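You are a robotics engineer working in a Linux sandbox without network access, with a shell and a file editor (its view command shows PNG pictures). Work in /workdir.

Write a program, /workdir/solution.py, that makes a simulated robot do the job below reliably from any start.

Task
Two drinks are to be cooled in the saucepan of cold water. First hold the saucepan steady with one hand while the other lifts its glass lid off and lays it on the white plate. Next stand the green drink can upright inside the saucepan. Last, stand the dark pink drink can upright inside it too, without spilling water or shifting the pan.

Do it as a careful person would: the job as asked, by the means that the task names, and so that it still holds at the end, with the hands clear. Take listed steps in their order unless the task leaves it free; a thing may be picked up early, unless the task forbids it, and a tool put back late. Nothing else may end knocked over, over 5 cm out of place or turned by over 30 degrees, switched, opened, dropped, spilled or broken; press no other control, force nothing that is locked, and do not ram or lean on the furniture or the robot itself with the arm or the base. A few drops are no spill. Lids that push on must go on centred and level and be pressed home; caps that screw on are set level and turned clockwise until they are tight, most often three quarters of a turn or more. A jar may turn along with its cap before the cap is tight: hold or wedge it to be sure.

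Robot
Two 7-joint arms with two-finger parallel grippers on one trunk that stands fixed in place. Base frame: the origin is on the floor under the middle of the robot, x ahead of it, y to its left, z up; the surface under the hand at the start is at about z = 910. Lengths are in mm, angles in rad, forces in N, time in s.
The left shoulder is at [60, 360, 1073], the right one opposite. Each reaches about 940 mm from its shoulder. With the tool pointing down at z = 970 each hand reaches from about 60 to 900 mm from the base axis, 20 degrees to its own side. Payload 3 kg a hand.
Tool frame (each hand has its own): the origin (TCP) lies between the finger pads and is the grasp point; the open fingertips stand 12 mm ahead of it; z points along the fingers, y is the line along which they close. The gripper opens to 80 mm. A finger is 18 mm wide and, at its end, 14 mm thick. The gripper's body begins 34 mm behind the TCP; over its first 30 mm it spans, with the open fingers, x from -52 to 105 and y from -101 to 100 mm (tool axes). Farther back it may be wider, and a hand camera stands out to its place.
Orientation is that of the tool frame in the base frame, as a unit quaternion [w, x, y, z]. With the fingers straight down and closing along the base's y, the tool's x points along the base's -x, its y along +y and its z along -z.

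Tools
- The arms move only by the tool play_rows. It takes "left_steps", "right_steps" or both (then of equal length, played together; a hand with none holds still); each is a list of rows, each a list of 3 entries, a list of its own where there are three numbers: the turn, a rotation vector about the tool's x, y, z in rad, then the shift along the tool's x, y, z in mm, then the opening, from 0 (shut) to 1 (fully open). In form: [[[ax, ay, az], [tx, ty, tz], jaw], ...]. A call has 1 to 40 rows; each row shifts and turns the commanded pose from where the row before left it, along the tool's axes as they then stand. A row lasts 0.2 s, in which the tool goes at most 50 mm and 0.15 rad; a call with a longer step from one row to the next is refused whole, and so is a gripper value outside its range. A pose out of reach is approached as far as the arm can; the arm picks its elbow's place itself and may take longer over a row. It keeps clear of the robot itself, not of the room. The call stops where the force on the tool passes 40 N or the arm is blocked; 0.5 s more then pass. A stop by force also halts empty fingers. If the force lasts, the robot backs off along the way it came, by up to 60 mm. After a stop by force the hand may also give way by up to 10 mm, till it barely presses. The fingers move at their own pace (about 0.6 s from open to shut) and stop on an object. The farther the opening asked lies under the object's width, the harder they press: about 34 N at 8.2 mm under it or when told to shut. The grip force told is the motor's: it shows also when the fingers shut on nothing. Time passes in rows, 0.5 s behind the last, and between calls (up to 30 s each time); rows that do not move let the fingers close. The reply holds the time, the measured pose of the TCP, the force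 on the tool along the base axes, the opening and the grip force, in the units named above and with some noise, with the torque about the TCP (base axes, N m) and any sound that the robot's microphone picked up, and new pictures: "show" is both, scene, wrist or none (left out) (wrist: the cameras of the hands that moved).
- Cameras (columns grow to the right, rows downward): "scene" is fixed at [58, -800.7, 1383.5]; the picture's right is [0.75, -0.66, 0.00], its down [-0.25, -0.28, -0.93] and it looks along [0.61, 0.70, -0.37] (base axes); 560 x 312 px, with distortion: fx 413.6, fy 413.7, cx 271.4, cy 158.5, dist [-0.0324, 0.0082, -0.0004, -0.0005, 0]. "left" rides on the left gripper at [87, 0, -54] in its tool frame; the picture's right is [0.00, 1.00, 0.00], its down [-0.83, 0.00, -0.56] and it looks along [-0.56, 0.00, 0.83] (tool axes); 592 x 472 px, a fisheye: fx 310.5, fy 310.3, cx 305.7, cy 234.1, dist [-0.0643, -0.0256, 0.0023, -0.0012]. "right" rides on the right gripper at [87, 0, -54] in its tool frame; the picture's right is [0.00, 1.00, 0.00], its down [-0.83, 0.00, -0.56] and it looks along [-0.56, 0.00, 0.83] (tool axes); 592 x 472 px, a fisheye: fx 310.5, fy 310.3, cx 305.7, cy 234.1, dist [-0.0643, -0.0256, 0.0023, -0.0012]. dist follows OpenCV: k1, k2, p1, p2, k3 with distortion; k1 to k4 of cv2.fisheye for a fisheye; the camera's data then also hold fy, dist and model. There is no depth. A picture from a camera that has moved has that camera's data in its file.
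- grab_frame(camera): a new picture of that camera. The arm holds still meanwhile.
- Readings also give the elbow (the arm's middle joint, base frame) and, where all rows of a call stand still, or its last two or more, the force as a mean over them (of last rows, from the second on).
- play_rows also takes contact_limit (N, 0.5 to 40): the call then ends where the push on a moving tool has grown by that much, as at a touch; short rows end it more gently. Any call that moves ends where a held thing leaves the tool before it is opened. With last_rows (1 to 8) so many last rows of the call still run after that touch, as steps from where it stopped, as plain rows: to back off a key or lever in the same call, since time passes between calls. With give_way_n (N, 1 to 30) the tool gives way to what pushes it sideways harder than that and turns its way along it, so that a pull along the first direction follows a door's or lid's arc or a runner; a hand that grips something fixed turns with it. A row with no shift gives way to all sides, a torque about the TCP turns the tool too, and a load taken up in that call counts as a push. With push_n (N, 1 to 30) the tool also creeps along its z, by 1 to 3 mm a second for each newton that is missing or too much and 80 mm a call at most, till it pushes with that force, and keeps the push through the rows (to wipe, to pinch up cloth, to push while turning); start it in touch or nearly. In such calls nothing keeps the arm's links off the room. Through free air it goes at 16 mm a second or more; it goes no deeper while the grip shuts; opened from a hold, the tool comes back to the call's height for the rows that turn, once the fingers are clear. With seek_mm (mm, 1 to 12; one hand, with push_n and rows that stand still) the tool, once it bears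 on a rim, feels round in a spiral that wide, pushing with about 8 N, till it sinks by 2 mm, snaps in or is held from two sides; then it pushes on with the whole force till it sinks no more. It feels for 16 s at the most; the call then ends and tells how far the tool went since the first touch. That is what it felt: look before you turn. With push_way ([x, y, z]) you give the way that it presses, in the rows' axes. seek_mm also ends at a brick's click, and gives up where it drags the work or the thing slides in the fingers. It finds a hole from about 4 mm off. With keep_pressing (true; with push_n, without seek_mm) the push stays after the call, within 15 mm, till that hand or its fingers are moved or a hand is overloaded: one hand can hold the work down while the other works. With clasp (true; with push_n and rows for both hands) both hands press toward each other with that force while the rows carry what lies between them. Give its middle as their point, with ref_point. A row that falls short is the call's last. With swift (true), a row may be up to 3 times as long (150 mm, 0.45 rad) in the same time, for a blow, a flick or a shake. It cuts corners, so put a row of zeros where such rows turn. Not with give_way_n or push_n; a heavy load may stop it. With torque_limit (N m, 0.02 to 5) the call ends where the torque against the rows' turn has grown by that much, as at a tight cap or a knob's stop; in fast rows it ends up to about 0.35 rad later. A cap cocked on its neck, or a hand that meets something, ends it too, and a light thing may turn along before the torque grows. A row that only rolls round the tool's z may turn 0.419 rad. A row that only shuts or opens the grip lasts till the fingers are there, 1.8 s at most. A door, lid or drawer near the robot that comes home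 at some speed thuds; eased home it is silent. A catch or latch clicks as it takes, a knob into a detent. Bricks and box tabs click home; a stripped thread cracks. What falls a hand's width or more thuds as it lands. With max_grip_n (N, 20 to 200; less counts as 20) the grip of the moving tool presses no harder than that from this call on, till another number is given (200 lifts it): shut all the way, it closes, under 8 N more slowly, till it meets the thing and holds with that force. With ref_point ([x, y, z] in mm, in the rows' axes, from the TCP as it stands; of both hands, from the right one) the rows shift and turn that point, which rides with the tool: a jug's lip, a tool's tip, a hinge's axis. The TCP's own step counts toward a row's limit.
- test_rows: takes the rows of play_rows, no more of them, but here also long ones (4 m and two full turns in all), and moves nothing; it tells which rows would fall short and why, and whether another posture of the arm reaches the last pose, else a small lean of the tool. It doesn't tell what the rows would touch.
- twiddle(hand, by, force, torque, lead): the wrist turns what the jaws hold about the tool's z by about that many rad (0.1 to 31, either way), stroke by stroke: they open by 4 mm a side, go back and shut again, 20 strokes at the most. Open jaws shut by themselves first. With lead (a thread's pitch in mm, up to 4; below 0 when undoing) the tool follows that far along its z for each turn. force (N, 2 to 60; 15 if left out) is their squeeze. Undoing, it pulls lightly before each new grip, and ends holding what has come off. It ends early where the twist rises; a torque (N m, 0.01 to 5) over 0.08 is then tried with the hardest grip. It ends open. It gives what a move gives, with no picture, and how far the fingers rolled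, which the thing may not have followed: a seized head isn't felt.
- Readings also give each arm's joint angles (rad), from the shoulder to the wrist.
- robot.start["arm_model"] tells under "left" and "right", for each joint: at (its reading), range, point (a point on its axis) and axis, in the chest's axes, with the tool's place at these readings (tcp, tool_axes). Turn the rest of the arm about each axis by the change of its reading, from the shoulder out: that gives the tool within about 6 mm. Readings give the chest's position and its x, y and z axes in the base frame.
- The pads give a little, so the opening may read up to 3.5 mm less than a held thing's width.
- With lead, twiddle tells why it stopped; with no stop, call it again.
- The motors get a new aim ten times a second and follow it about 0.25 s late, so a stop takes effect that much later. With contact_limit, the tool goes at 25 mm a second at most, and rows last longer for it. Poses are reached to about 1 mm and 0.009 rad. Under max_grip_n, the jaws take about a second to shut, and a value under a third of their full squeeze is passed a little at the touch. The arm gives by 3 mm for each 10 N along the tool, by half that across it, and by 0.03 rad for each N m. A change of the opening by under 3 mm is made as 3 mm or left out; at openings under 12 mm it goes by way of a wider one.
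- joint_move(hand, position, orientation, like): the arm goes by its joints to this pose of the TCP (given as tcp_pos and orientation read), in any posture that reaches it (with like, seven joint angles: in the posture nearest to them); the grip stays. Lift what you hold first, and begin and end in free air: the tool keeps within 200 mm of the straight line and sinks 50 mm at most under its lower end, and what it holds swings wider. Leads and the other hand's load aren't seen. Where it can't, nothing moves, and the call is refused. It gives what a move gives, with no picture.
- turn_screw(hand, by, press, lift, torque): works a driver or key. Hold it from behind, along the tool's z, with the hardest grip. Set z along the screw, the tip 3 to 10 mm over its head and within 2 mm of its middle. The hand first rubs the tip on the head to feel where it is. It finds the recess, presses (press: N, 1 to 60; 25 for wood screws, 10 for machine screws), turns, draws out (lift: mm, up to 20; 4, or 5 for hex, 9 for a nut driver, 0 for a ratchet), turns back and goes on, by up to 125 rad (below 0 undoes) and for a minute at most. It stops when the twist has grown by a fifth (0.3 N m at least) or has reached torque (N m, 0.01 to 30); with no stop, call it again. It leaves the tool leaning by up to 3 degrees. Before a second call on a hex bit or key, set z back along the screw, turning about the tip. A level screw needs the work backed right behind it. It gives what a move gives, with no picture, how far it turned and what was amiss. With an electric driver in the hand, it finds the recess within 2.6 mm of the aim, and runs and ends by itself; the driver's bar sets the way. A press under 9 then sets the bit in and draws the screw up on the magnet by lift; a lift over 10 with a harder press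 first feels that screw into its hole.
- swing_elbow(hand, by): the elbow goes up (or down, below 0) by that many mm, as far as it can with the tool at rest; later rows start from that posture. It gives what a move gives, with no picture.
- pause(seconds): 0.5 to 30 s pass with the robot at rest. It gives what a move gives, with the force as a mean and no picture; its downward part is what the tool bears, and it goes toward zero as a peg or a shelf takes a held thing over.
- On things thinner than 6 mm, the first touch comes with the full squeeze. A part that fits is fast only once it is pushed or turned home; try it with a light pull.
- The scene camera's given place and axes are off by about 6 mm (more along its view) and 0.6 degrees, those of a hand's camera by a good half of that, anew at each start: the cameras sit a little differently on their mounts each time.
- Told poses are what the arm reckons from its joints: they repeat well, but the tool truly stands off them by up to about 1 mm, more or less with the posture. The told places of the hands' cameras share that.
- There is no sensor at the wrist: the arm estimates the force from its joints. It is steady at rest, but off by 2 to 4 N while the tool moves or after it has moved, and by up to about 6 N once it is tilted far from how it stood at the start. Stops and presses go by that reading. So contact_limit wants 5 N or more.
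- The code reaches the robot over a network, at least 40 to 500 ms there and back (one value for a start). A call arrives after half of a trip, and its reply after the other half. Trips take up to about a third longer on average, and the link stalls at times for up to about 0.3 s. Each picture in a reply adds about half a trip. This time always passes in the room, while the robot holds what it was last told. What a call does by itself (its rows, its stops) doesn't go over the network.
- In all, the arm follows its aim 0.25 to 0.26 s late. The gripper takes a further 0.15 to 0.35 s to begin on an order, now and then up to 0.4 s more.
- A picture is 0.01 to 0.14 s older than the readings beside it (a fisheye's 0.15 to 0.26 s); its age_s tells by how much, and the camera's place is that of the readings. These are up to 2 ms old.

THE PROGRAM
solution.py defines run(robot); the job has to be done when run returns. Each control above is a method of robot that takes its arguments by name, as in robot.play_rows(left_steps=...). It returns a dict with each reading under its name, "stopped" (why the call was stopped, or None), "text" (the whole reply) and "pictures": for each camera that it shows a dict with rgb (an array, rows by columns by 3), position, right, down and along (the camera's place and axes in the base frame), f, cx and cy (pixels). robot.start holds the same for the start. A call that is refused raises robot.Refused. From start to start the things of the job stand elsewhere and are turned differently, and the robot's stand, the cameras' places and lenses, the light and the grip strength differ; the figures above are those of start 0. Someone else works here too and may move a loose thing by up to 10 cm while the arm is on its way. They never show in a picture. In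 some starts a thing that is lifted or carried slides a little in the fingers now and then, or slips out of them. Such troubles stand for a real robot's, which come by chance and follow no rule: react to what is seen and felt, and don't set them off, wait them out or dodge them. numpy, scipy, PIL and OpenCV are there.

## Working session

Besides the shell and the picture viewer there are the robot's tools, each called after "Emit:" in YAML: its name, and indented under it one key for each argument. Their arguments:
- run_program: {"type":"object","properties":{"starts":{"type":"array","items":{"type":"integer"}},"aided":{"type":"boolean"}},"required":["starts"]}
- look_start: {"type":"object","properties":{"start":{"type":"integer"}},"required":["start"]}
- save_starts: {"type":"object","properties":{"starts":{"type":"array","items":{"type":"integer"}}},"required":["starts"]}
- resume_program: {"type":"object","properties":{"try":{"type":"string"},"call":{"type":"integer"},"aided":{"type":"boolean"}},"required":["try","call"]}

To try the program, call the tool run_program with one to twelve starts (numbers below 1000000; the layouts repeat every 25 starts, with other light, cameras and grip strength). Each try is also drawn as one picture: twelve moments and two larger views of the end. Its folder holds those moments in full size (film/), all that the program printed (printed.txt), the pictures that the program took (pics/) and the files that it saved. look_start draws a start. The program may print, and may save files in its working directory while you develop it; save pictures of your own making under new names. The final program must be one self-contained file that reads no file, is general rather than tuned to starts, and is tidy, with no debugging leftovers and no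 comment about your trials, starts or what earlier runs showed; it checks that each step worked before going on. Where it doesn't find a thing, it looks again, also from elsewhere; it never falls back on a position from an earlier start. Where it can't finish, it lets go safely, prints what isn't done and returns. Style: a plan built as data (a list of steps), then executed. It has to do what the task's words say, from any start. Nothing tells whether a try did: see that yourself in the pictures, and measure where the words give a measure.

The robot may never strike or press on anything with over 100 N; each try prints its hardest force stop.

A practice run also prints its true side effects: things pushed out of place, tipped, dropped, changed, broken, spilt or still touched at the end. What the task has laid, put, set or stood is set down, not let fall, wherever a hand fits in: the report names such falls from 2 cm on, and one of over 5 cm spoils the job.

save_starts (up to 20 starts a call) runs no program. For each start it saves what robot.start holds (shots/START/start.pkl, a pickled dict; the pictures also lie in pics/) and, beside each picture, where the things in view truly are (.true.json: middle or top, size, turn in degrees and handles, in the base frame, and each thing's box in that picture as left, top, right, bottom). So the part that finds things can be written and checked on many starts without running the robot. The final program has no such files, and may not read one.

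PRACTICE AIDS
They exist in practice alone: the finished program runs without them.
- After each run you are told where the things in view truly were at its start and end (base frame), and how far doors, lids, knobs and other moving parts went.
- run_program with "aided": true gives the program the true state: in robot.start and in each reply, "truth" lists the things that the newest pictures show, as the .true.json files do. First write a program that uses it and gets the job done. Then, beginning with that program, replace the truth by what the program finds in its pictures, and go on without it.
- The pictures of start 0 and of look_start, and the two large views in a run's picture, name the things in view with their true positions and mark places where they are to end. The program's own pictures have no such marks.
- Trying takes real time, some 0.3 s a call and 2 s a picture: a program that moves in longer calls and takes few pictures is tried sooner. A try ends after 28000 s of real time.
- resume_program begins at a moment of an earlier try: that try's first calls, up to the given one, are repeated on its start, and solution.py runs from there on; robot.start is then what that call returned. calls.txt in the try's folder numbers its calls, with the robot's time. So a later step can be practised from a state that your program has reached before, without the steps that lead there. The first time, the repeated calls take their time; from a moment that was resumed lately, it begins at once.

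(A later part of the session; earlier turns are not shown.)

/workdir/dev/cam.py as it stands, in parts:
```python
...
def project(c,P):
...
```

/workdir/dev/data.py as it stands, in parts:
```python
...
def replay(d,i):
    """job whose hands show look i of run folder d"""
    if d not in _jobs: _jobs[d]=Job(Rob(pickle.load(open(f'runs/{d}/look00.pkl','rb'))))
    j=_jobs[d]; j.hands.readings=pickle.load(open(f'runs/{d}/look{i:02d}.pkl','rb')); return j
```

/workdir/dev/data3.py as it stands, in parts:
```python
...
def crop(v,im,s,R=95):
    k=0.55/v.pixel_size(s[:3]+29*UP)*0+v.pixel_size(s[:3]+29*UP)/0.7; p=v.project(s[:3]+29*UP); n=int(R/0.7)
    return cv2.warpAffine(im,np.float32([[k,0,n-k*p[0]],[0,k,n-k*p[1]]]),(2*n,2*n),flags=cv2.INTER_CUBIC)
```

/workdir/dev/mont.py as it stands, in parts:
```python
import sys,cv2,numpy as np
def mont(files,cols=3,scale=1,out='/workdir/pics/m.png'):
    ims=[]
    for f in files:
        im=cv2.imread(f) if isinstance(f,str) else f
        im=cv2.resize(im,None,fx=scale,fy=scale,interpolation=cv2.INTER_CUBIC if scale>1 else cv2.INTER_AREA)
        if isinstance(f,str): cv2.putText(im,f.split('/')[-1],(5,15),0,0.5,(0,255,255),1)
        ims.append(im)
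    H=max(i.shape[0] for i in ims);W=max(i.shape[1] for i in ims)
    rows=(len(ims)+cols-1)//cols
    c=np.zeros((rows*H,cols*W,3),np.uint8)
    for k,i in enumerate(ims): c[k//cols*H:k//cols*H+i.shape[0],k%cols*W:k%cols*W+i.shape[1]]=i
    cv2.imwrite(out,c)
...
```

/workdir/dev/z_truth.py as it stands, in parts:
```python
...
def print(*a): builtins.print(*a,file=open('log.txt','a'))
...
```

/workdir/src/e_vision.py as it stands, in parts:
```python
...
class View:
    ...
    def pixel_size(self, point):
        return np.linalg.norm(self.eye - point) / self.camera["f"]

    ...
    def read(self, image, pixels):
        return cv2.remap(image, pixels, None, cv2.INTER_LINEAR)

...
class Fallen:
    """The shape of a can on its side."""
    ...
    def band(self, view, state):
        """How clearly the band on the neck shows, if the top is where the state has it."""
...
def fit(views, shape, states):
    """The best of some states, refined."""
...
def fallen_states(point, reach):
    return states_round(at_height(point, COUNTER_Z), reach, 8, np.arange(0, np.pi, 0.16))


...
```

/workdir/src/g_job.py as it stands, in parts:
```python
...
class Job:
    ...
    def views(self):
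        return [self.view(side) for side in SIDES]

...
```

```bash
cd /workdir && ls dev runs runs/016* && cat dev/bt.py dev/ck.sh dev/lib.py dev/data.py dev/data2.py dev/data3.py
```

```text
dev:
base0.py
bt.py
cam.py
ck.sh
data.py
data2.py
data3.py
ed.py
fing.pkl
kin0.py
lib.py
m1.py
m2.py
m3.py
m4.py
mont.py
off.pkl
resa.pkl
resb.pkl
t2.py
tplan.py
tright.py
v1.py
v10.py
v2.py
v3.py
v4.py
v5.py
v6.py
v7.py
v7s.py
v8.py
v9.py
w1.py
w10.py
w11.py
w12.py
w13.py
w13_0.pkl
w13_1.pkl
w14.py
w15.py
w16.py
w16_0.pkl
w16_1.pkl
w17.py
w18.py
w19.py
w19_0.pkl
w19_1.pkl
w2.py
w3.py
w3_0.pkl
w3_1.pkl
w4.py
w5.py
w6.py
w7.py
w8.py
w9.py
z_collect.py
z_lay.py
z_log.py
z_recover.py
z_truth.py

runs:
002_start0
004_start0
005_start1
005_start12
005_start14
005_start16
005_start2
005_start20
005_start24
005_start3
005_start4
005_start5
005_start6
005_start7
006_start2
006_start20
007_start2
008_start12
008_start14
008_start16
008_start20
008_start6
008_start7
009_start0
009_start13
009_start24
009_start7
010_start12
010_start14
010_start15
010_start16
010_start24
010_start31
010_start4
010_start8
011_start10
011_start11
011_start17
011_start18
011_start19
011_start21
011_start25
011_start26
011_start3
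011_start30
011_start38
011_start9
012_start1022
012_start107020
012_start2023
012_start218001
012_start30002
012_start329009
012_start41004
012_start52005
012_start63007
012_start74012
012_start85013
012_start96016
013_start52005
014_start0
014_start4
015_start11
015_start17
015_start19
015_start38
015_start5
015_start9
016_start22
016_start23
016_start28
016_start33

runs/016_start22:
calls.txt
film.png
log.txt
look00.pkl
look01.pkl
look02.pkl
look03.pkl
look04.pkl
look05.pkl
look06.pkl
look07.pkl
look08.pkl
look09.pkl
look10.pkl
look11.pkl
look12.pkl
look13.pkl
look14.pkl
look15.pkl
look16.pkl
look17.pkl
look18.pkl
look19.pkl
look20.pkl
look21.pkl
look22.pkl
look23.pkl
look24.pkl
look25.pkl
look26.pkl
look27.pkl
look28.pkl
look29.pkl
look30.pkl
look31.pkl
look32.pkl
look33.pkl
look34.pkl
look35.pkl
look36.pkl
look37.pkl
look38.pkl
look39.pkl
look40.pkl
look41.pkl
look42.pkl
look43.pkl
look44.pkl
look45.pkl
look46.pkl
look47.pkl
look48.pkl
look49.pkl
look50.pkl
look51.pkl
look52.pkl
look53.pkl
look54.pkl
look55.pkl
look56.pkl
look57.pkl
look58.pkl
look59.pkl
look60.pkl
look61.pkl
look62.pkl
look63.pkl
look64.pkl
look65.pkl
look66.pkl
look67.pkl
printed.txt
solution.py

runs/016_start23:
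calls.txt
film.png
log.txt
look00.pkl
look01.pkl
look02.pkl
look03.pkl
look04.pkl
look05.pkl
look06.pkl
look07.pkl
look08.pkl
look09.pkl
look10.pkl
look11.pkl
look12.pkl
look13.pkl
look14.pkl
look15.pkl
look16.pkl
look17.pkl
look18.pkl
look19.pkl
look20.pkl
look21.pkl
look22.pkl
look23.pkl
look24.pkl
look25.pkl
look26.pkl
look27.pkl
look28.pkl
look29.pkl
look30.pkl
look31.pkl
look32.pkl
look33.pkl
look34.pkl
look35.pkl
look36.pkl
look37.pkl
look38.pkl
look39.pkl
look40.pkl
look41.pkl
look42.pkl
look43.pkl
look44.pkl
look45.pkl
look46.pkl
look47.pkl
look48.pkl
look49.pkl
look50.pkl
look51.pkl
look52.pkl
look53.pkl
look54.pkl
look55.pkl
look56.pkl
look57.pkl
look58.pkl
look59.pkl
look60.pkl
look61.pkl
look62.pkl
look63.pkl
look64.pkl
look65.pkl
look66.pkl
look67.pkl
look68.pkl
look69.pkl
look70.pkl
look71.pkl
look72.pkl
look73.pkl
look74.pkl
look75.pkl
look76.pkl
look77.pkl
look78.pkl
look79.pkl
look80.pkl
look81.pkl
look82.pkl
look83.pkl
look84.pkl
look85.pkl
look86.pkl
look87.pkl
look88.pkl
look89.pkl
printed.txt
solution.py

runs/016_start28:
calls.txt
film.png
log.txt
look00.pkl
look01.pkl
look02.pkl
look03.pkl
look04.pkl
look05.pkl
look06.pkl
look07.pkl
look08.pkl
look09.pkl
look10.pkl
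look11.pkl
look12.pkl
look13.pkl
look14.pkl
look15.pkl
look16.pkl
look17.pkl
look18.pkl
look19.pkl
look20.pkl
look21.pkl
look22.pkl
look23.pkl
look24.pkl
look25.pkl
look26.pkl
look27.pkl
look28.pkl
look29.pkl
look30.pkl
look31.pkl
look32.pkl
look33.pkl
look34.pkl
look35.pkl
look36.pkl
look37.pkl
look38.pkl
look39.pkl
look40.pkl
look41.pkl
look42.pkl
look43.pkl
look44.pkl
look45.pkl
look46.pkl
look47.pkl
look48.pkl
look49.pkl
look50.pkl
look51.pkl
look52.pkl
look53.pkl
look54.pkl
look55.pkl
look56.pkl
look57.pkl
look58.pkl
look59.pkl
look60.pkl
look61.pkl
look62.pkl
look63.pkl
look64.pkl
look65.pkl
look66.pkl
look67.pkl
look68.pkl
look69.pkl
look70.pkl
look71.pkl
look72.pkl
look73.pkl
look74.pkl
printed.txt
solution.py

runs/016_start33:
calls.txt
film.png
log.txt
look00.pkl
look01.pkl
look02.pkl
look03.pkl
look04.pkl
look05.pkl
look06.pkl
look07.pkl
look08.pkl
look09.pkl
look10.pkl
look11.pkl
look12.pkl
look13.pkl
look14.pkl
look15.pkl
look16.pkl
look17.pkl
look18.pkl
look19.pkl
look20.pkl
look21.pkl
look22.pkl
look23.pkl
look24.pkl
look25.pkl
look26.pkl
look27.pkl
look28.pkl
look29.pkl
look30.pkl
look31.pkl
look32.pkl
look33.pkl
look34.pkl
look35.pkl
look36.pkl
look37.pkl
look38.pkl
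look39.pkl
look40.pkl
look41.pkl
look42.pkl
look43.pkl
look44.pkl
look45.pkl
look46.pkl
look47.pkl
look48.pkl
look49.pkl
look50.pkl
look51.pkl
look52.pkl
look53.pkl
look54.pkl
look55.pkl
look56.pkl
look57.pkl
look58.pkl
look59.pkl
look60.pkl
look61.pkl
look62.pkl
look63.pkl
look64.pkl
look65.pkl
look66.pkl
look67.pkl
look68.pkl
look69.pkl
look70.pkl
look71.pkl
look72.pkl
printed.txt
solution.py
import glob,sys
s=''.join(open(f).read() for f in sorted(glob.glob('/workdir/src/[a-y]_*.py')))
if 'final' not in sys.argv: s+=''.join(open(f'/workdir/dev/z_{n}.py').read() for n in ['log']+sys.argv[1:])
open('/workdir/solution.py','w').write(s)
compile(s,'s','exec')
for d in runs/$1_*; do echo "== $d $(grep SLIDE $d/log.txt | awk '{printf "%s ",$2}') | maxdq $(grep -o 'dq [0-9.]*' $d/log.txt | sort -k2 -n | tail -1) | maxerr $(grep -oE '\)(MOVED)?e[0-9]+' $d/log.txt | sed 's/.*e//' | sort -n | tail -1)"; grep -E "BAD|REFUSED|MOVED|FORESEE|reach|CRASH|False" $d/log.txt | cut -c1-200 | head -${2:-4};  grep STOP $d/log.txt | grep -v lower | cut -c1-170; done
import glob, json, pickle, time, sys
exec(compile(''.join(open(f).read() for f in sorted(glob.glob('/workdir/src/[a-y]_*.py'))),'sol','exec'))
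np.set_printoptions(precision=2,suppress=True,linewidth=170)
TAB=[780,730,630,730,730,730,730,780,730,780,730,730,780,830,730,730,580,780,780,630,830,730,780,730,780]
def start_truth(s):
    out={}
    for c in ('scene','left','right'):
        for o in json.load(open(f'/workdir/shots/{s}/pics/000_{c}.true.json'))['things']:
            if 'centre' in o: out[(o['name'],tuple(o['centre']))]=o
    return list(out.values())
def true_world(s):
    import cam
    st=pickle.load(open(f'/workdir/shots/{s}/start.pkl','rb')); w=World(); cans=[]
    for o in start_truth(s):
        f=np.array([*o['centre'][:2],o.get('foot_top_z',[0])[0]])
        if o['name']=='saucepan lid': w.things['lid']=Thing(f); w.things['pan']=Thing(at_height(f,910),np.radians(o['yaw']))
        if o['name']=='greasy plate': w.things['plate']=Thing(f)
        if o['name']=='drink can':
            g=0
            for p in st['pictures'].values():
                uv=cam.project(p,f+np.random.uniform([-15,-15,15],[15,15,100],(200,3))).astype(int); H,W=p['rgb'].shape[:2]
                px=p['rgb'][uv[:,1].clip(0,H-1),uv[:,0].clip(0,W-1)].astype(float); g+=(px[:,1]-px[:,0]).mean()
            cans.append((g,f))
    w.inward=heading(np.pi/4 if s%25==20 else 0.); w.edge=TAB[s%25]-360
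    cans.sort(key=lambda c:-c[0]); w.things['green can']=Thing(cans[0][1]); w.things['pink can']=Thing(cans[1][1])
    return st,w
def descr(m):
    R=m.poses['grasp'][1]
    return f"{m.side[0]} c{m.cost:.1f} lean{np.degrees(np.arccos(-R[2,2])):.0f} sl{np.degrees(np.arcsin(R[2,1])):.0f} cam{R[2,0]:.1f}"+(f" h{m.poses['via'][0][2]:.0f}" if 'via' in m.poses else '')
exec(open('/workdir/dev/lib.py').read())
import cam
from mont import mont
def pose(r,side):
    w,x,y,z=r[side+'_orientation']; return np.array(r[side+'_tcp_pos']),Rotation.from_quat([x,y,z,w]).as_matrix()
OFF=pickle.load(open('dev/off.pkl','rb'))
def episodes(which=None):
    for d in sorted(glob.glob('runs/00[45]_start*')):
        s=int(d.split('start')[1])
        if which and s not in which: continue
        st,w=true_world(s); arms={h:Arm(h,st) for h in SIDES}; T=dict(w.things); tilt={}
        for f in sorted(glob.glob(d+'/look*.pkl')):
            r=pickle.load(open(f,'rb')); cans=[]; tag=r['tag']; seen=set()
            if tag=='fail': break
            for o in r['truth']:
                if 'foot_top_z' not in o: continue
                p=np.array([*o['centre'][:2],o['foot_top_z'][0]])
                if o['name']=='saucepan lid': T['lid']=Thing(p); seen.add('lid')
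                if o['name']=='saucepan': y=np.radians(o['yaw']); T['pan']=Thing(p-83*heading(y),y); seen.add('pan')
                if o['name']=='greasy plate': T['plate']=Thing(p); seen.add('plate')
                if o['name']=='drink can': cans.append(p)
            cur=tag.split(' ',1)[1] if tag.endswith('can') else CANS[0]; oth=CANS[1-CANS.index(cur)]
            for p in cans:
                n=oth if level_distance(p,T[oth].foot)<15 else cur
                T[n]=Thing(p); seen.add(n)
            def views(r=r,d=d,arms=arms):
                out={}
                for h in SIDES:
                    if h in r['pictures']:
                        P=pose(r,h); v=View(r['pictures'][h],P); v.eye+=P[1]@OFF[d,h]
                        v.hide_gripper(r[h+'_width']); v.hide_balls(arms[OTHER[h]].balls(np.array(r[OTHER[h]+'_joint angles'])),Arm.RADII)
                        out[h]=v
                return out
            yield s,tag,r,dict(T),seen,views
def draw(v,shape,states,cols=((0,255,0),(0,0,255),(255,0,0))):
    im=v.camera['rgb'][:,:,::-1].copy(); im=np.uint8(255*(im/255)**.7); im[v.free==0]//=2
    for st,c in zip(states,cols):
        class Spy:
            eye=v.eye
            def match(s,P,t,g):
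                for u in v.project(P)[0]: cv2.circle(im,tuple(np.int32(u*8)),10,c,-1,cv2.LINE_AA,3)
                return v.match(P,t,g)
            def tint(s,*a): return v.tint(*a)
        shape.judge(Spy(),np.array([st],float),1)
    return im
class Rob:
    def __init__(s,r): s.start=r
_jobs={}
def replay(d,i):
    """job whose hands show look i of run folder d"""
    if d not in _jobs: _jobs[d]=Job(Rob(pickle.load(open(f'runs/{d}/look00.pkl','rb'))))
    j=_jobs[d]; j.hands.readings=pickle.load(open(f'runs/{d}/look{i:02d}.pkl','rb')); return j
exec(open('/workdir/dev/data.py').read())
import re,os
def looks(d):
    """(index, caller, job, true things, held, load balls) for each look of an aided run"""
    T={}; seen=set()
    for line in open(f'runs/{d}/log.txt'):
        if not line.startswith('LOOK'): continue
        i=int(line.split()[1]); who=line.split()[2]
        if i in seen: continue
        seen.add(i)
        est={n:np.array([float(x) for x in re.search(n[:3]+r'\((-?\d+),(-?\d+)',line.lower()).groups()]+[910.]) for n in CANS}
        j=replay(d,i); r=j.hands.readings
        if not T: truths=[pickle.load(open(f'runs/{d}/look{k:02d}.pkl','rb')).get('truth') or [] for k in range(i)]
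        else: truths=[]
        for o in sum(truths,[])+list(r.get('truth') or []):
            if 'foot_top_z' not in o: continue
            p=np.array([*o['centre'][:2],o['foot_top_z'][0]]); y=np.radians(o['yaw'])
            if o['name']=='saucepan lid': T['lid']=Thing(p)
            if o['name']=='saucepan': T['pan']=Thing(p-83*heading(y),y)
            if o['name']=='greasy plate': T['plate']=Thing(p)
            if o['name']=='drink can':
                T[min(CANS,key=lambda n:level_distance(est[n],p)) if p[2]<925 else 'carried']=Thing(p)
        held={}; load=((),())
        for h in SIDES:
            w=r[h+'_width']
            if 14<w<29: held[h]='pan'
            if 36<w<43: held[h]='lid'; load=balls_of('lid',T['lid'].foot)
            if 55<w<61:
                held[h]=CANS[0] if level_distance(est[CANS[0]],T['pan'].foot)>70 else CANS[1]; load=balls_of(held[h],T['carried'].foot)
        yield i,who,j,{k:replace(v) for k,v in T.items() if k!='carried'},held,load
def aided(pat='0*'):
    return [os.path.basename(d) for d in sorted(glob.glob('runs/'+pat)) if os.path.exists(d+'/log.txt') and os.path.exists(d+'/look00.pkl') and 'LOOK' in open(d+'/log.txt').read() and pickle.load(open(d+'/look00.pkl','rb')).get('truth')]
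def hidden_views(j,load):
    V=j.views()
    for v in V: v.hide_balls(*load)
    return V
exec(open('/workdir/dev/data2.py').read())
def fallen_looks():
    for d in sorted(glob.glob('runs/01[45]_*')):
        d=os.path.basename(d); cur=None; done=set()
        for line in open(f'runs/{d}/log.txt'):
            w=line.split()
            if line.startswith('TRUE'): cur=(w[2]+' can',float(w[-3])) if float(w[-2])>45 else None; who='find'; k=0
            elif line.startswith('LOOK'):
                who='find'
                if w[2]=='aim': k=k+1 if cur else 0; who='aim%d'%k
            else: continue
            i=int(w[1])
            if not cur or i in done: continue
            done.add(i); j=replay(d,i)
            C=[o for o in j.hands.readings['truth'] if o['name']=='drink can' and o['tilt']>45]
            if d=='015_start9' and cur[0]=='pink can': C=[o for o in C if o['centre'][1]<200]
            if not C: continue
            o=C[0]; y=max(np.radians(o['yaw'])+np.array([-1,1])*np.pi/2,key=lambda y:np.cos(y-cur[1]))
            yield d,i,who,j,cur[0],np.array([*o['centre'][:2],910,y])
    for i in range(23,60,4): yield '012_start1022',i,'find',replay('012_start1022',i),'pink can',np.array([918,-344,910,1.82-np.pi])
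def crop(v,im,s,R=95):
    k=0.55/v.pixel_size(s[:3]+29*UP)*0+v.pixel_size(s[:3]+29*UP)/0.7; p=v.project(s[:3]+29*UP); n=int(R/0.7)
    return cv2.warpAffine(im,np.float32([[k,0,n-k*p[0]],[0,k,n-k*p[1]]]),(2*n,2*n),flags=cv2.INTER_CUBIC)
```

```bash
cd /workdir && for f in dev/w15.py dev/w13.py dev/w14.py dev/ed.py; do echo "=== $f"; cat $f; done; ls dev/*.py | head -60
```

```text
=== dev/w15.py
exec(open('/workdir/dev/data3.py').read())
D={}; RID={}
for d,i,who,j,n,s in fallen_looks():
    v=min(j.views(),key=lambda v:v.pixel_size(s[:3])); L=np.log(blurred(np.float32(v.camera['rgb']),1.0)+6); rg=L[...,0]-L[...,1]; bg=L[...,2]-L[...,1]
    s=fit([v],Fallen(n),s[None]).state
    def circ(y,pairs,im):
        ax=can_axes(y); b=s[:3]+29*UP-67*ax[:,2]
        P=Round.circles(np.zeros((1,4)),(v.eye-b)@ax,pairs,np.linspace(-.8,.8,15),True)[0]; return v.read(im,v.project(b+P@ax.T)).reshape(len(pairs),15)
    if who=='find' and n[0]=='p':
        pr=[(29,h) for h in range(25,110,5)]; a,b=circ(s[3],pr,rg),circ(s[3],pr,bg); ok=L[...,1]>np.log(14); fl=(rg>0.3)&(bg<-0.1)
        D.setdefault(d,[]).append([np.median(a[a>0.25]),np.median(b[a>0.25]),np.median(rg[ok]),np.median(bg[ok]),np.median(rg[fl]),np.median(bg[fl])])
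    sg=1 if n[0]=='p' else -1
    r=[max(sg*(circ(y,[(24.5,127.5+k),(23.8,132+k),(26.3,123+k)],rg).mean(1)@[1,-.5,-.5]) for k in np.arange(-2,2.1,.5)) for y in (s[3],s[3]+np.pi)]
    RID.setdefault((who,n),[]).append(r)
for d in D: print(d,np.nanmedian(D[d],0))
for k in sorted(RID): x=np.array(RID[k]); print(k,len(x),np.percentile(x[:,0],[0,10,50,100]),np.percentile(x[:,1],[0,50,90,100]),(x[:,0]<=x[:,1]).sum())
=== dev/w13.py
exec(open('/workdir/dev/data3.py').read())
part=int(sys.argv[1]); out=[]
for k,(d,i,who,j,n,s) in enumerate(fallen_looks()):
    if k%2!=part or who>'aim3' and who!='find': continue
    V=j.views(); F=Fallen(n); a=fit(V,F,s[None]); b=fit(V,F,s[None]+[0,0,0,np.pi]); g=u=a
    if who=='find':
        S=(states_round(s[:3]+[33,-45,0],300,8)[:,None]+lattice([0],[0],[0],np.arange(0,np.pi,0.16))).reshape(-1,4)
        g=fit(V,F,S); u=fit(V,SHAPES[n],states_round(s[:3],300,7))
    out.append((d,i,who,n,s,*map(tuple,(a,b,g,u))))
pickle.dump(out,open(f'dev/w13_{part}.pkl','wb'))
=== dev/w14.py
exec(open('/workdir/dev/lib.py').read())
R=sorted(sum([pickle.load(open(f'dev/w13_{p}.pkl','rb')) for p in (0,1)],[]),key=lambda r:r[:2])
q=[0,5,20,50,95,100]
for who in ('find','aim1','aim2','aim3'):
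    X=[r for r in R if r[2]==who]; print(who,len(X),'true',np.percentile([r[5][1] for r in X],q),'flipmargin',np.percentile([r[5][1]-r[6][1] for r in X],q),'err',np.percentile([level_distance(r[5][0],r[4]) for r in X],[50,100]))
X=[r for r in R if r[2]=='find']
print('upright',np.percentile([r[8][1] for r in X],q),'margin',np.percentile([r[7][1]-r[8][1] for r in X],q))
for r in X:
    e=level_distance(r[7][0],r[4]); ey=abs(np.sin(r[7][0][3]-r[4][3]))
    if e>14 or ey>0.2 or r[5][1]<0.2 or r[8][1]>0.3: print(r[0],r[1],r[3],'e%.0f ey%.2f true %.2f sh%.1f found %.2f up %.2f'%(e,ey,r[5][1],r[5][2],r[7][1],r[8][1]))
=== dev/ed.py
def sub(f,a,b):
    f='/workdir/src/'+f
    s=open(f).read(); assert s.count(a)==1,(f,a,s.count(a)); open(f,'w').write(s.replace(a,b))
dev/base0.py
dev/bt.py
dev/cam.py
dev/data.py
dev/data2.py
dev/data3.py
dev/ed.py
dev/kin0.py
dev/lib.py
dev/m1.py
dev/m2.py
dev/m3.py
dev/m4.py
dev/mont.py
dev/t2.py
dev/tplan.py
dev/tright.py
dev/v1.py
dev/v10.py
dev/v2.py
dev/v3.py
dev/v4.py
dev/v5.py
dev/v6.py
dev/v7.py
dev/v7s.py
dev/v8.py
dev/v9.py
dev/w1.py
dev/w10.py
dev/w11.py
dev/w12.py
dev/w13.py
dev/w14.py
dev/w15.py
dev/w16.py
dev/w17.py
dev/w18.py
dev/w19.py
dev/w2.py
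dev/w3.py
dev/w4.py
dev/w5.py
dev/w6.py
dev/w7.py
dev/w8.py
dev/w9.py
dev/z_collect.py
dev/z_lay.py
dev/z_log.py
dev/z_recover.py
dev/z_truth.py
```

```bash
cd /workdir && cat dev/z_log.py dev/z_lay.py dev/z_recover.py; echo; grep -nE "TRUE|LOOK|Trying" runs/016_start28/log.txt | sed -n '1,200p' | cut -c1-220 | tail -45
```

```text
import pickle, time, traceback, builtins
np.set_printoptions(precision=1,suppress=True,linewidth=200)
_n=[0]
def log(*a): builtins.print(*a,file=open('log.txt','a'))
def print(*a): log('PRINT',*a); builtins.print(*a)
def _truth(r):
    T={}
    for o in r.get('truth') or []:
        if 'foot_top_z' not in o: continue
        f=np.array([*o['centre'][:2],o['foot_top_z'][0]]); y=np.radians(o['yaw'])
        k={'saucepan lid':'lid','saucepan':'pan','greasy plate':'plate','drink can':'can'}.get(o['name'])
        if k: T.setdefault(k,[]).append((f-83*heading(y)*(k=='pan'),y,o['tilt']))
    return T
_look=Job.look
def look(self,*a):
    old={n:t.foot for n,t in self.world.things.items()}; s=_look(self,*a); T=_truth(self.hands.readings); m=''
    for n,t in self.world.things.items():
        m+=f" {n[:3].upper() if n in s else n[:3]}({t.foot[0]:.0f},{t.foot[1]:.0f}"+(f",{np.degrees(t.yaw):.0f}d" if n=='pan' else '')+')'
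        if level_distance(old[n],t.foot)>15: m+='MOVED'
        if n in s and n.split()[-1] in T: e=min(np.linalg.norm(f-t.foot) for f,_,_ in T[n.split()[-1]]); m+=f"e{e:.0f}"+'!BAD'*bool(e>15)
    log('LOOK',_n[0]-1,traceback.extract_stack()[-2].name,m); return s
Job.look=look
_fs=Job.foresee
def foresee(self,*a):
    try: _fs(self,*a)
    except Trouble as e:
        L=e.__traceback__.tb_next.tb_frame.f_locals; log('FORESEE',L['reached'],L['gaps'].min(),L['gaps'].argmin(),len(L['gaps']),'world',self.world.arm_gap(L['balls'],but=L['name']).min()); raise
Job.foresee=foresee
def _wrap(name,fmt):
    f=globals()[name]
    def g(*a,**k):
        o=f(*a,**k); log(name.upper(),fmt(o,*a)); return o
    globals()[name]=g
def _d(m):
    R=m.poses['grasp'][1]; return f"{m.side} {m.name} c{m.cost:.1f} lean{np.degrees(np.arccos(-R[2,2])):.0f} sl{np.degrees(np.arcsin(R[2,1])):.0f} cam{R[2,0]:.1f}"
_wrap('plan_uncovering',lambda o,*a:_d(o[0])+' / '+_d(o[1])); _wrap('plan_move',lambda o,*a:_d(o)); _wrap('slide_between',lambda o,*a:o)
_wrap('seek',lambda o,w,v,n:(n,bool(o),w.things.get(n))); _wrap('find_counter',lambda o,w,v:(bool(o),w.edge,w.edge and np.degrees(bearing(w.inward))))
class Log:
    def __init__(s,r): s.r=r; s.start=r.start; s.Refused=r.Refused; s.save(r.start)
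    def save(s,o): pickle.dump(dict(o),open(f'look{_n[0]:02d}.pkl','wb')); _n[0]+=1
    def __getattr__(s,n):
        def f(**k):
            h=k.get('hand') or ('left' if 'left_steps' in k else 'right')
            try: o=getattr(s.r,n)(**k)
            except s.Refused as e: log('REFUSED',n,h,e); raise
            if 'show' in k: s.save(o); return o
            who=[x.name for x in traceback.extract_stack() if x.name not in ('f','play','move','go','swing')][-1]
            log(f"  {o['time_s']} {who} {h[0]}",o[h+'_tcp_pos'],'F',o[h+'_contact_force'],'w',o[h+'_width'],o[h+'_grasp_force'],('dq %.2f'%np.abs(np.subtract(k['like'],o[h+'_joint angles'])).max()) if 'like' in k else '',('STOP '+o['stopped'][:40]) if o['stopped'] else '',[a for a,b in o.items() if a not in s.start and not any(x in a for x in ('allow','mean','stopped'))] or '',o.get('sound') or '')
            return o
        return f
_run=run
def run(robot):
    try: _run(Log(robot))
    except Exception: print('CRASH',traceback.format_exc())

# practice fixture: lays cans gently on their sides
TRUE_FALLEN={}
def _true_things(job,word):
    job.hands.pictures(); return [o for o in job.hands.readings['truth'] if word in o['name']]
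def _note(job,name,yaw):
    job.watch(min(SIDES,key=lambda s:level_distance(job.arms[s].shoulder,job.world.things[name].foot)),job.world.things[name].foot)
    o=min(_true_things(job,'drink can'),key=lambda o:level_distance(np.array(o['centre']),job.world.things[name].foot))
    job.world.things[name]=Thing(at_height(np.array(o['centre'],float),910),yaw,o['tilt']>45); log('TRUE',_n[0]-1,name,o['centre'],'%.3f'%yaw,o['tilt'],o['yaw'])
def _after(mo):
    a=mo.poses['down'][1]@mo.poses['grasp'][1].T@heading(mo.origin.yaw); y=mo.poses['down'][1][:,1]
    a=a-y*(a@y); return Thing(mo.place,bearing(a),a[2]<0.5)
def lay(job,name,rng,longest=2):
    w,H=job.world,job.hands; f=w.things[name].foot; tabs=np.array([o['centre'] for o in job.tablets]+[[0,0,0]],float)
    sh=min((a.shoulder for a in job.arms.values()),key=lambda p:level_distance(p,f))
    for trial in range(300):
        y=rng.uniform(-np.pi,np.pi); c=f+40*heading(bearing(sh-f))+rng.uniform(-20,100)*heading(y)+rng.normal(0,30)*heading(y+1.57)
        sp=c+29*UP+np.array([-40,0,40])[:,None]*heading(y)
        if not(w.thing_gap(w.others(name),sp).min()>45 and w.depth(sp).max()<WALL_DEPTH-45 and w.depth(sp).min()>80 and level_distance(tabs,c).min()>100): continue
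        t=Thing(c,y,True); chain=[]
        try:
            while t.fallen and len(chain)<longest: chain.append(plan_move(w.supposing(name,t),job.arms,name,rng)); t=_after(chain[-1])
        except Trouble: continue
        if not t.fallen and min(level_distance(tabs,m.place).min() for m in chain)>100: break
    w.places_for=lambda n:np.array([t.foot]); job.line_up=lambda *a:0
    job.move(name); del w.places_for, job.line_up
    for mo in chain[::-1]:
        job.watch(OTHER[mo.side],mo.place,mo.track); job.travel(mo.side,mo.track[-1])
        p,R=mo.poses['down']; H.go(mo.side,[(p-70*R[:,2],R)]); H.go(mo.side,[(p,R)],25,contact_limit=9); H.grip(mo.side,0,max_grip_n=45)
        H.go(mo.side,mo.through(*CARRY[::-1]),40); H.lower(mo.side,mo.poses['grasp']); job.release(mo.side,mo.through('near','hover'))
        a=heading(mo.origin.yaw); yv=mo.poses['grasp'][1][:,1]
        w.things[name]=replace(mo.origin); _note(job,name,bearing(a-yv*(a@yv)))

def _run(robot):
    job=Job(robot); job.tablets=_true_things(job,'tablet'); perform(job,PLAN[0]); rng=np.random.default_rng(int(robot.start['left_tcp_pos'][0]*10)); w=job.world
    job.tablets+=_true_things(job,'tablet')
    # fixture: one put-back of the lid, then the lid laid off the plate's middle
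    calls=[0]
    def line_up(motion,slide):
        calls[0]+=1
        if calls[0]==1: raise Trouble('FIXTURE put-back')
        Job.line_up(job,motion,slide)
        if calls[0]==2:
            by=rng.choice([45,70,110])*heading(bearing(job.arms[motion.side].shoulder-motion.place)+rng.uniform(-1.5,1.5))
            motion.shift(('above',)+LEAVE,by); job.hands.go(motion.side,motion.through('above')); log('FIXTURE off',by)
    job.line_up=line_up
    print('LID',perform(job,PLAN[1])); del job.line_up
    for name,step in zip(CANS,PLAN[2:]):
        f=w.things[name].foot
        try: lay(job,name,rng)
        except Trouble as e: print('FIXTURE',e); job.let_go(); w.__dict__.pop('places_for',0); job.__dict__.pop('line_up',0)
        w.things[name]=Thing(f,lost=True); log('FIXTURE laid')
        print(name,perform(job,step))
    perform(job,PLAN[4])

144:LOOK 33 aim  LID(495,229)e6 PLA(494,218)e2 GRE(631,33)e9 PIN(677,193)e0 PAN(435,-72,-167d)e2
146:LOOK 34 aim  LID(497,229)e7 PLA(494,218)e2 GRE(634,34)e9 PIN(679,194)e3 PAN(435,-72,-169d)e2
153:LOOK 35 find  LID(497,229)e7 PLA(494,218)e2 gre(633,27) PIN(679,194)e2 PAN(435,-72,-169d)e2
155:LOOK 36 find  LID(496,230)e6 PLA(494,218)e2 gre(633,27) PIN(679,194)e2 PAN(435,-72,-168d)e2
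157:LOOK 36 find  LID(496,230)e6 PLA(494,218)e2 GRE(644,20)e1 PIN(679,194)e2 PAN(435,-72,-168d)e2
163:LOOK 37 aim  LID(496,230)e6 PLA(494,218)e2 GRE(646,21)e2 PIN(681,195)e5 PAN(439,-69,-166d)e3
165:LOOK 38 aim  LID(496,230)e6 PLA(494,218)e2 GRE(646,21)e2 PIN(681,195)e5 PAN(438,-71,-167d)e1
167:LOOK 39 aim  lid(496,230) PLA(494,218)e2 GRE(646,21)e2 PIN(681,195)e5 PAN(440,-70,-167d)e3
175:LOOK 42 line_up  lid(496,230) pla(494,218) gre(646,21) PIN(681,195)e5 PAN(440,-70,-167d)e3
181:LOOK 43 find  lid(496,230) PLA(494,218)e2 GRE(459,-100)e1 PIN(681,195)e5 PAN(440,-69,-167d)e4
188:LOOK 44 aim  LID(496,230)e6 PLA(494,218)e2 GRE(459,-100)e1 PIN(678,194)e1 PAN(439,-69,-166d)e3
190:LOOK 45 aim  LID(496,230)e6 PLA(494,218)e2 GRE(459,-100)e1 PIN(678,194)e2 PAN(440,-70,-167d)e3
192:LOOK 46 aim  LID(496,230)e6 PLA(494,218)e2 GRE(459,-100)e1 PIN(678,193)e2 PAN(440,-70,-167d)e3
218:TRUE 50 pink can [636.0, 108.0, 939.0] -1.683 90 -6.0
220:LOOK 50 find  LID(496,228)e6 PLA(494,218)e2 GRE(458,-100)e0 pin(681,195) PAN(440,-70,-167d)e3
222:LOOK 51 find  LID(494,228)e5 PLA(494,218)e2 GRE(458,-101)e1 pin(681,195) PAN(440,-70,-166d)e3
224:LOOK 51 find  LID(494,229)e5 PLA(494,218)e2 GRE(457,-101)e1 PIN(637,117)e14 PAN(440,-70,-166d)e3
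229:LOOK 52 aim  LID(495,229)e6 PLA(494,218)e2 GRE(457,-101)e1 PIN(635,118)e15 PAN(440,-70,-169d)e3
230:PRINT Trying to stand the pink can in the pan: the pink can has moved.
233:LOOK 53 find  LID(495,229)e6 PLA(494,218)e2 GRE(457,-101)e1 PIN(636,119)e15!BAD PAN(440,-70,-168d)e3
237:LOOK 54 aim  LID(496,227)e6 pla(494,218) GRE(458,-101)e1 PIN(638,116)e14 PAN(440,-70,-168d)e3
238:PRINT Trying to stand the pink can in the pan: the pink can has moved.
241:LOOK 55 find  LID(496,227)e6 pla(494,218) GRE(458,-101)e1 PIN(639,114)e13 PAN(440,-70,-168d)e3
246:LOOK 56 aim  LID(494,228)e5 PLA(494,220)e3 GRE(458,-101)e1 PIN(635,118)e15 PAN(437,-69,-167d)e3
247:PRINT Trying to stand the pink can in the pan: the pink can has moved.
250:LOOK 57 find  LID(494,228)e5 PLA(494,220)e3 GRE(458,-101)e1 PIN(636,118)e15 PAN(438,-68,-167d)e3
255:LOOK 58 aim  LID(496,227)e6 pla(494,220) GRE(459,-101)e2 PIN(637,115)e13 PAN(439,-71,-168d)e2
256:PRINT Trying to stand the pink can in the pan: the pink can has moved.
259:LOOK 59 find  LID(496,227)e6 pla(494,220) GRE(460,-101)e2 PIN(637,114)e12 PAN(439,-72,-168d)e2
264:LOOK 60 aim  LID(495,229)e6 PLA(494,220)e3 GRE(458,-101)e1 PIN(635,119)e16!BAD PAN(438,-70,-169d)e2
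265:PRINT Trying to stand the pink can in the pan: the pink can has moved.
268:LOOK 61 find  LID(495,229)e6 PLA(494,220)e3 GRE(458,-101)e1 PIN(636,118)e15 PAN(438,-70,-168d)e2
273:LOOK 62 aim  LID(495,226)e6 PLA(494,220)e3 GRE(459,-99)e1 PIN(638,116)e14 PAN(438,-70,-168d)e2
274:PRINT Trying to stand the pink can in the pan: the pink can has moved.
277:LOOK 63 find  LID(495,226)e5 PLA(494,220)e3 GRE(459,-100)e1 PIN(638,114)e12 PAN(438,-71,-168d)e1
282:LOOK 64 aim  LID(494,228)e5 PLA(494,220)e3 GRE(459,-100)e1 PIN(634,116)e14 PAN(439,-69,-166d)e3
284:LOOK 65 aim  LID(492,229)e6 pla(494,220) GRE(459,-101)e1 PIN(636,115)e13 PAN(440,-69,-166d)e4
291:LOOK 66 find  LID(492,229)e6 pla(494,220) GRE(459,-101)e1 pin(641,125) PAN(439,-69,-166d)e3
295:LOOK 67 find  LID(495,229)e6 PLA(495,221)e5 GRE(458,-100)e0 pin(641,125) PAN(439,-69,-167d)e3
297:LOOK 67 find  LID(495,229)e6 PLA(495,221)e5 GRE(458,-100)e0 PIN(617,116)e2 PAN(439,-68,-167d)e4
301:LOOK 68 aim  LID(495,228)e5 PLA(495,221)e5 GRE(459,-100)e1 PIN(618,115)e2 PAN(439,-68,-166d)e4
303:LOOK 69 aim  LID(495,228)e6 PLA(495,221)e5 GRE(459,-100)e1 PIN(617,114)e1 PAN(439,-68,-166d)e4
305:LOOK 70 aim  LID(495,228)e6 PLA(495,221)e5 GRE(459,-100)e1 PIN(617,114)e1 PAN(439,-68,-166d)e4
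313:LOOK 73 line_up  LID(495,228)e6 PLA(495,221)e5 GRE(459,-100)e1 pin(617,114) PAN(439,-72,-168d)e2
319:LOOK 74 find  LID(495,228)e6 PLA(495,221)e5 GRE(459,-101)e2 PIN(418,-41)e4 PAN(439,-72,-168d)e2
```

```bash
cd /workdir && cat > dev/w20.py <<'EOF'
exec(open('/workdir/dev/data3.py').read())
s=np.array([636,108,910,-1.683]); ims=[]
for i in (50,51,52,53,54,64,65):
    j=replay('016_start28',i)
    for v in j.views():
        if v.pixel_size(s[:3])<2.2 and 0<v.project(s[:3])[0]<592 and 0<v.project(s[:3])[1]<472:
            F=Fallen('pink can')
            im=np.uint8(255*(v.camera['rgb'][:,:,::-1]/255)**.7)
            a=fit([v],F,s[None]); b=fit([v],F,s[None]+[0,0,0,np.pi]); c=fit([v],F,fallen_states(s[:3],60))
            print(i,'%.2f'%v.pixel_size(s[:3]),a.state,'%.2f %.3f'%(a.score,F.band(v,a.state)),b.state,'%.2f %.3f'%(b.score,F.band(v,b.state)),c.state,'%.2f'%c.score)
            ims.append(crop(v,im,s))
import os
if os.path.exists('pics/m.png'): os.remove('pics/m.png')
while len(ims)%4: ims.append(0*ims[0])
cv2.imwrite('pics/m.png',np.vstack([np.hstack(ims[k:k+4]) for k in range(0,len(ims),4)]))
EOF
OMP_NUM_THREADS=1 python3 dev/w20.py
```

```text
50 1.50 [637.58 109.12 910.    -1.71] 0.28 0.049 [639.16 115.43 910.     1.42] 0.25 -0.003 [639.34 118.29 910.     1.42] 0.26
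51 1.70 [637.06 109.29 910.    -1.67] 0.31 0.085 [637.29 117.12 910.     1.44] 0.30 0.002 [636.92 116.92 910.     1.45] 0.30
52 1.18 [636.   108.85 910.    -1.69] 0.30 0.110 [634.46 107.15 910.     1.5 ] 0.24 0.024 [637.65 127.66 910.     1.46] 0.24
53 1.18 [636.35 108.85 910.    -1.69] 0.30 0.110 [634.46 107.15 910.     1.5 ] 0.25 0.024 [636.48 127.32 910.     1.48] 0.24
54 1.10 [637.41 107.23 910.    -1.66] 0.31 0.244 [636.77 106.59 910.     1.49] 0.29 0.011 [636.72 106.86 910.     1.47] 0.29
54 2.16 [640.18 109.73 910.    -1.63] 0.28 0.017 [640.18 114.62 910.     1.49] 0.32 0.001 [640.   114.48 910.     1.48] 0.32
64 1.10 [634.14 109.09 910.    -1.67] 0.31 0.195 [633.5  105.82 910.     1.49] 0.25 0.038 [634.49 116.04 910.     1.47] 0.27
65 0.59 [635.04 108.96 910.    -1.68] 0.36 0.252 [635.04 108.56 910.     1.46] 0.30 0.092 [635.84 115.16 910.     1.46] 0.31
```

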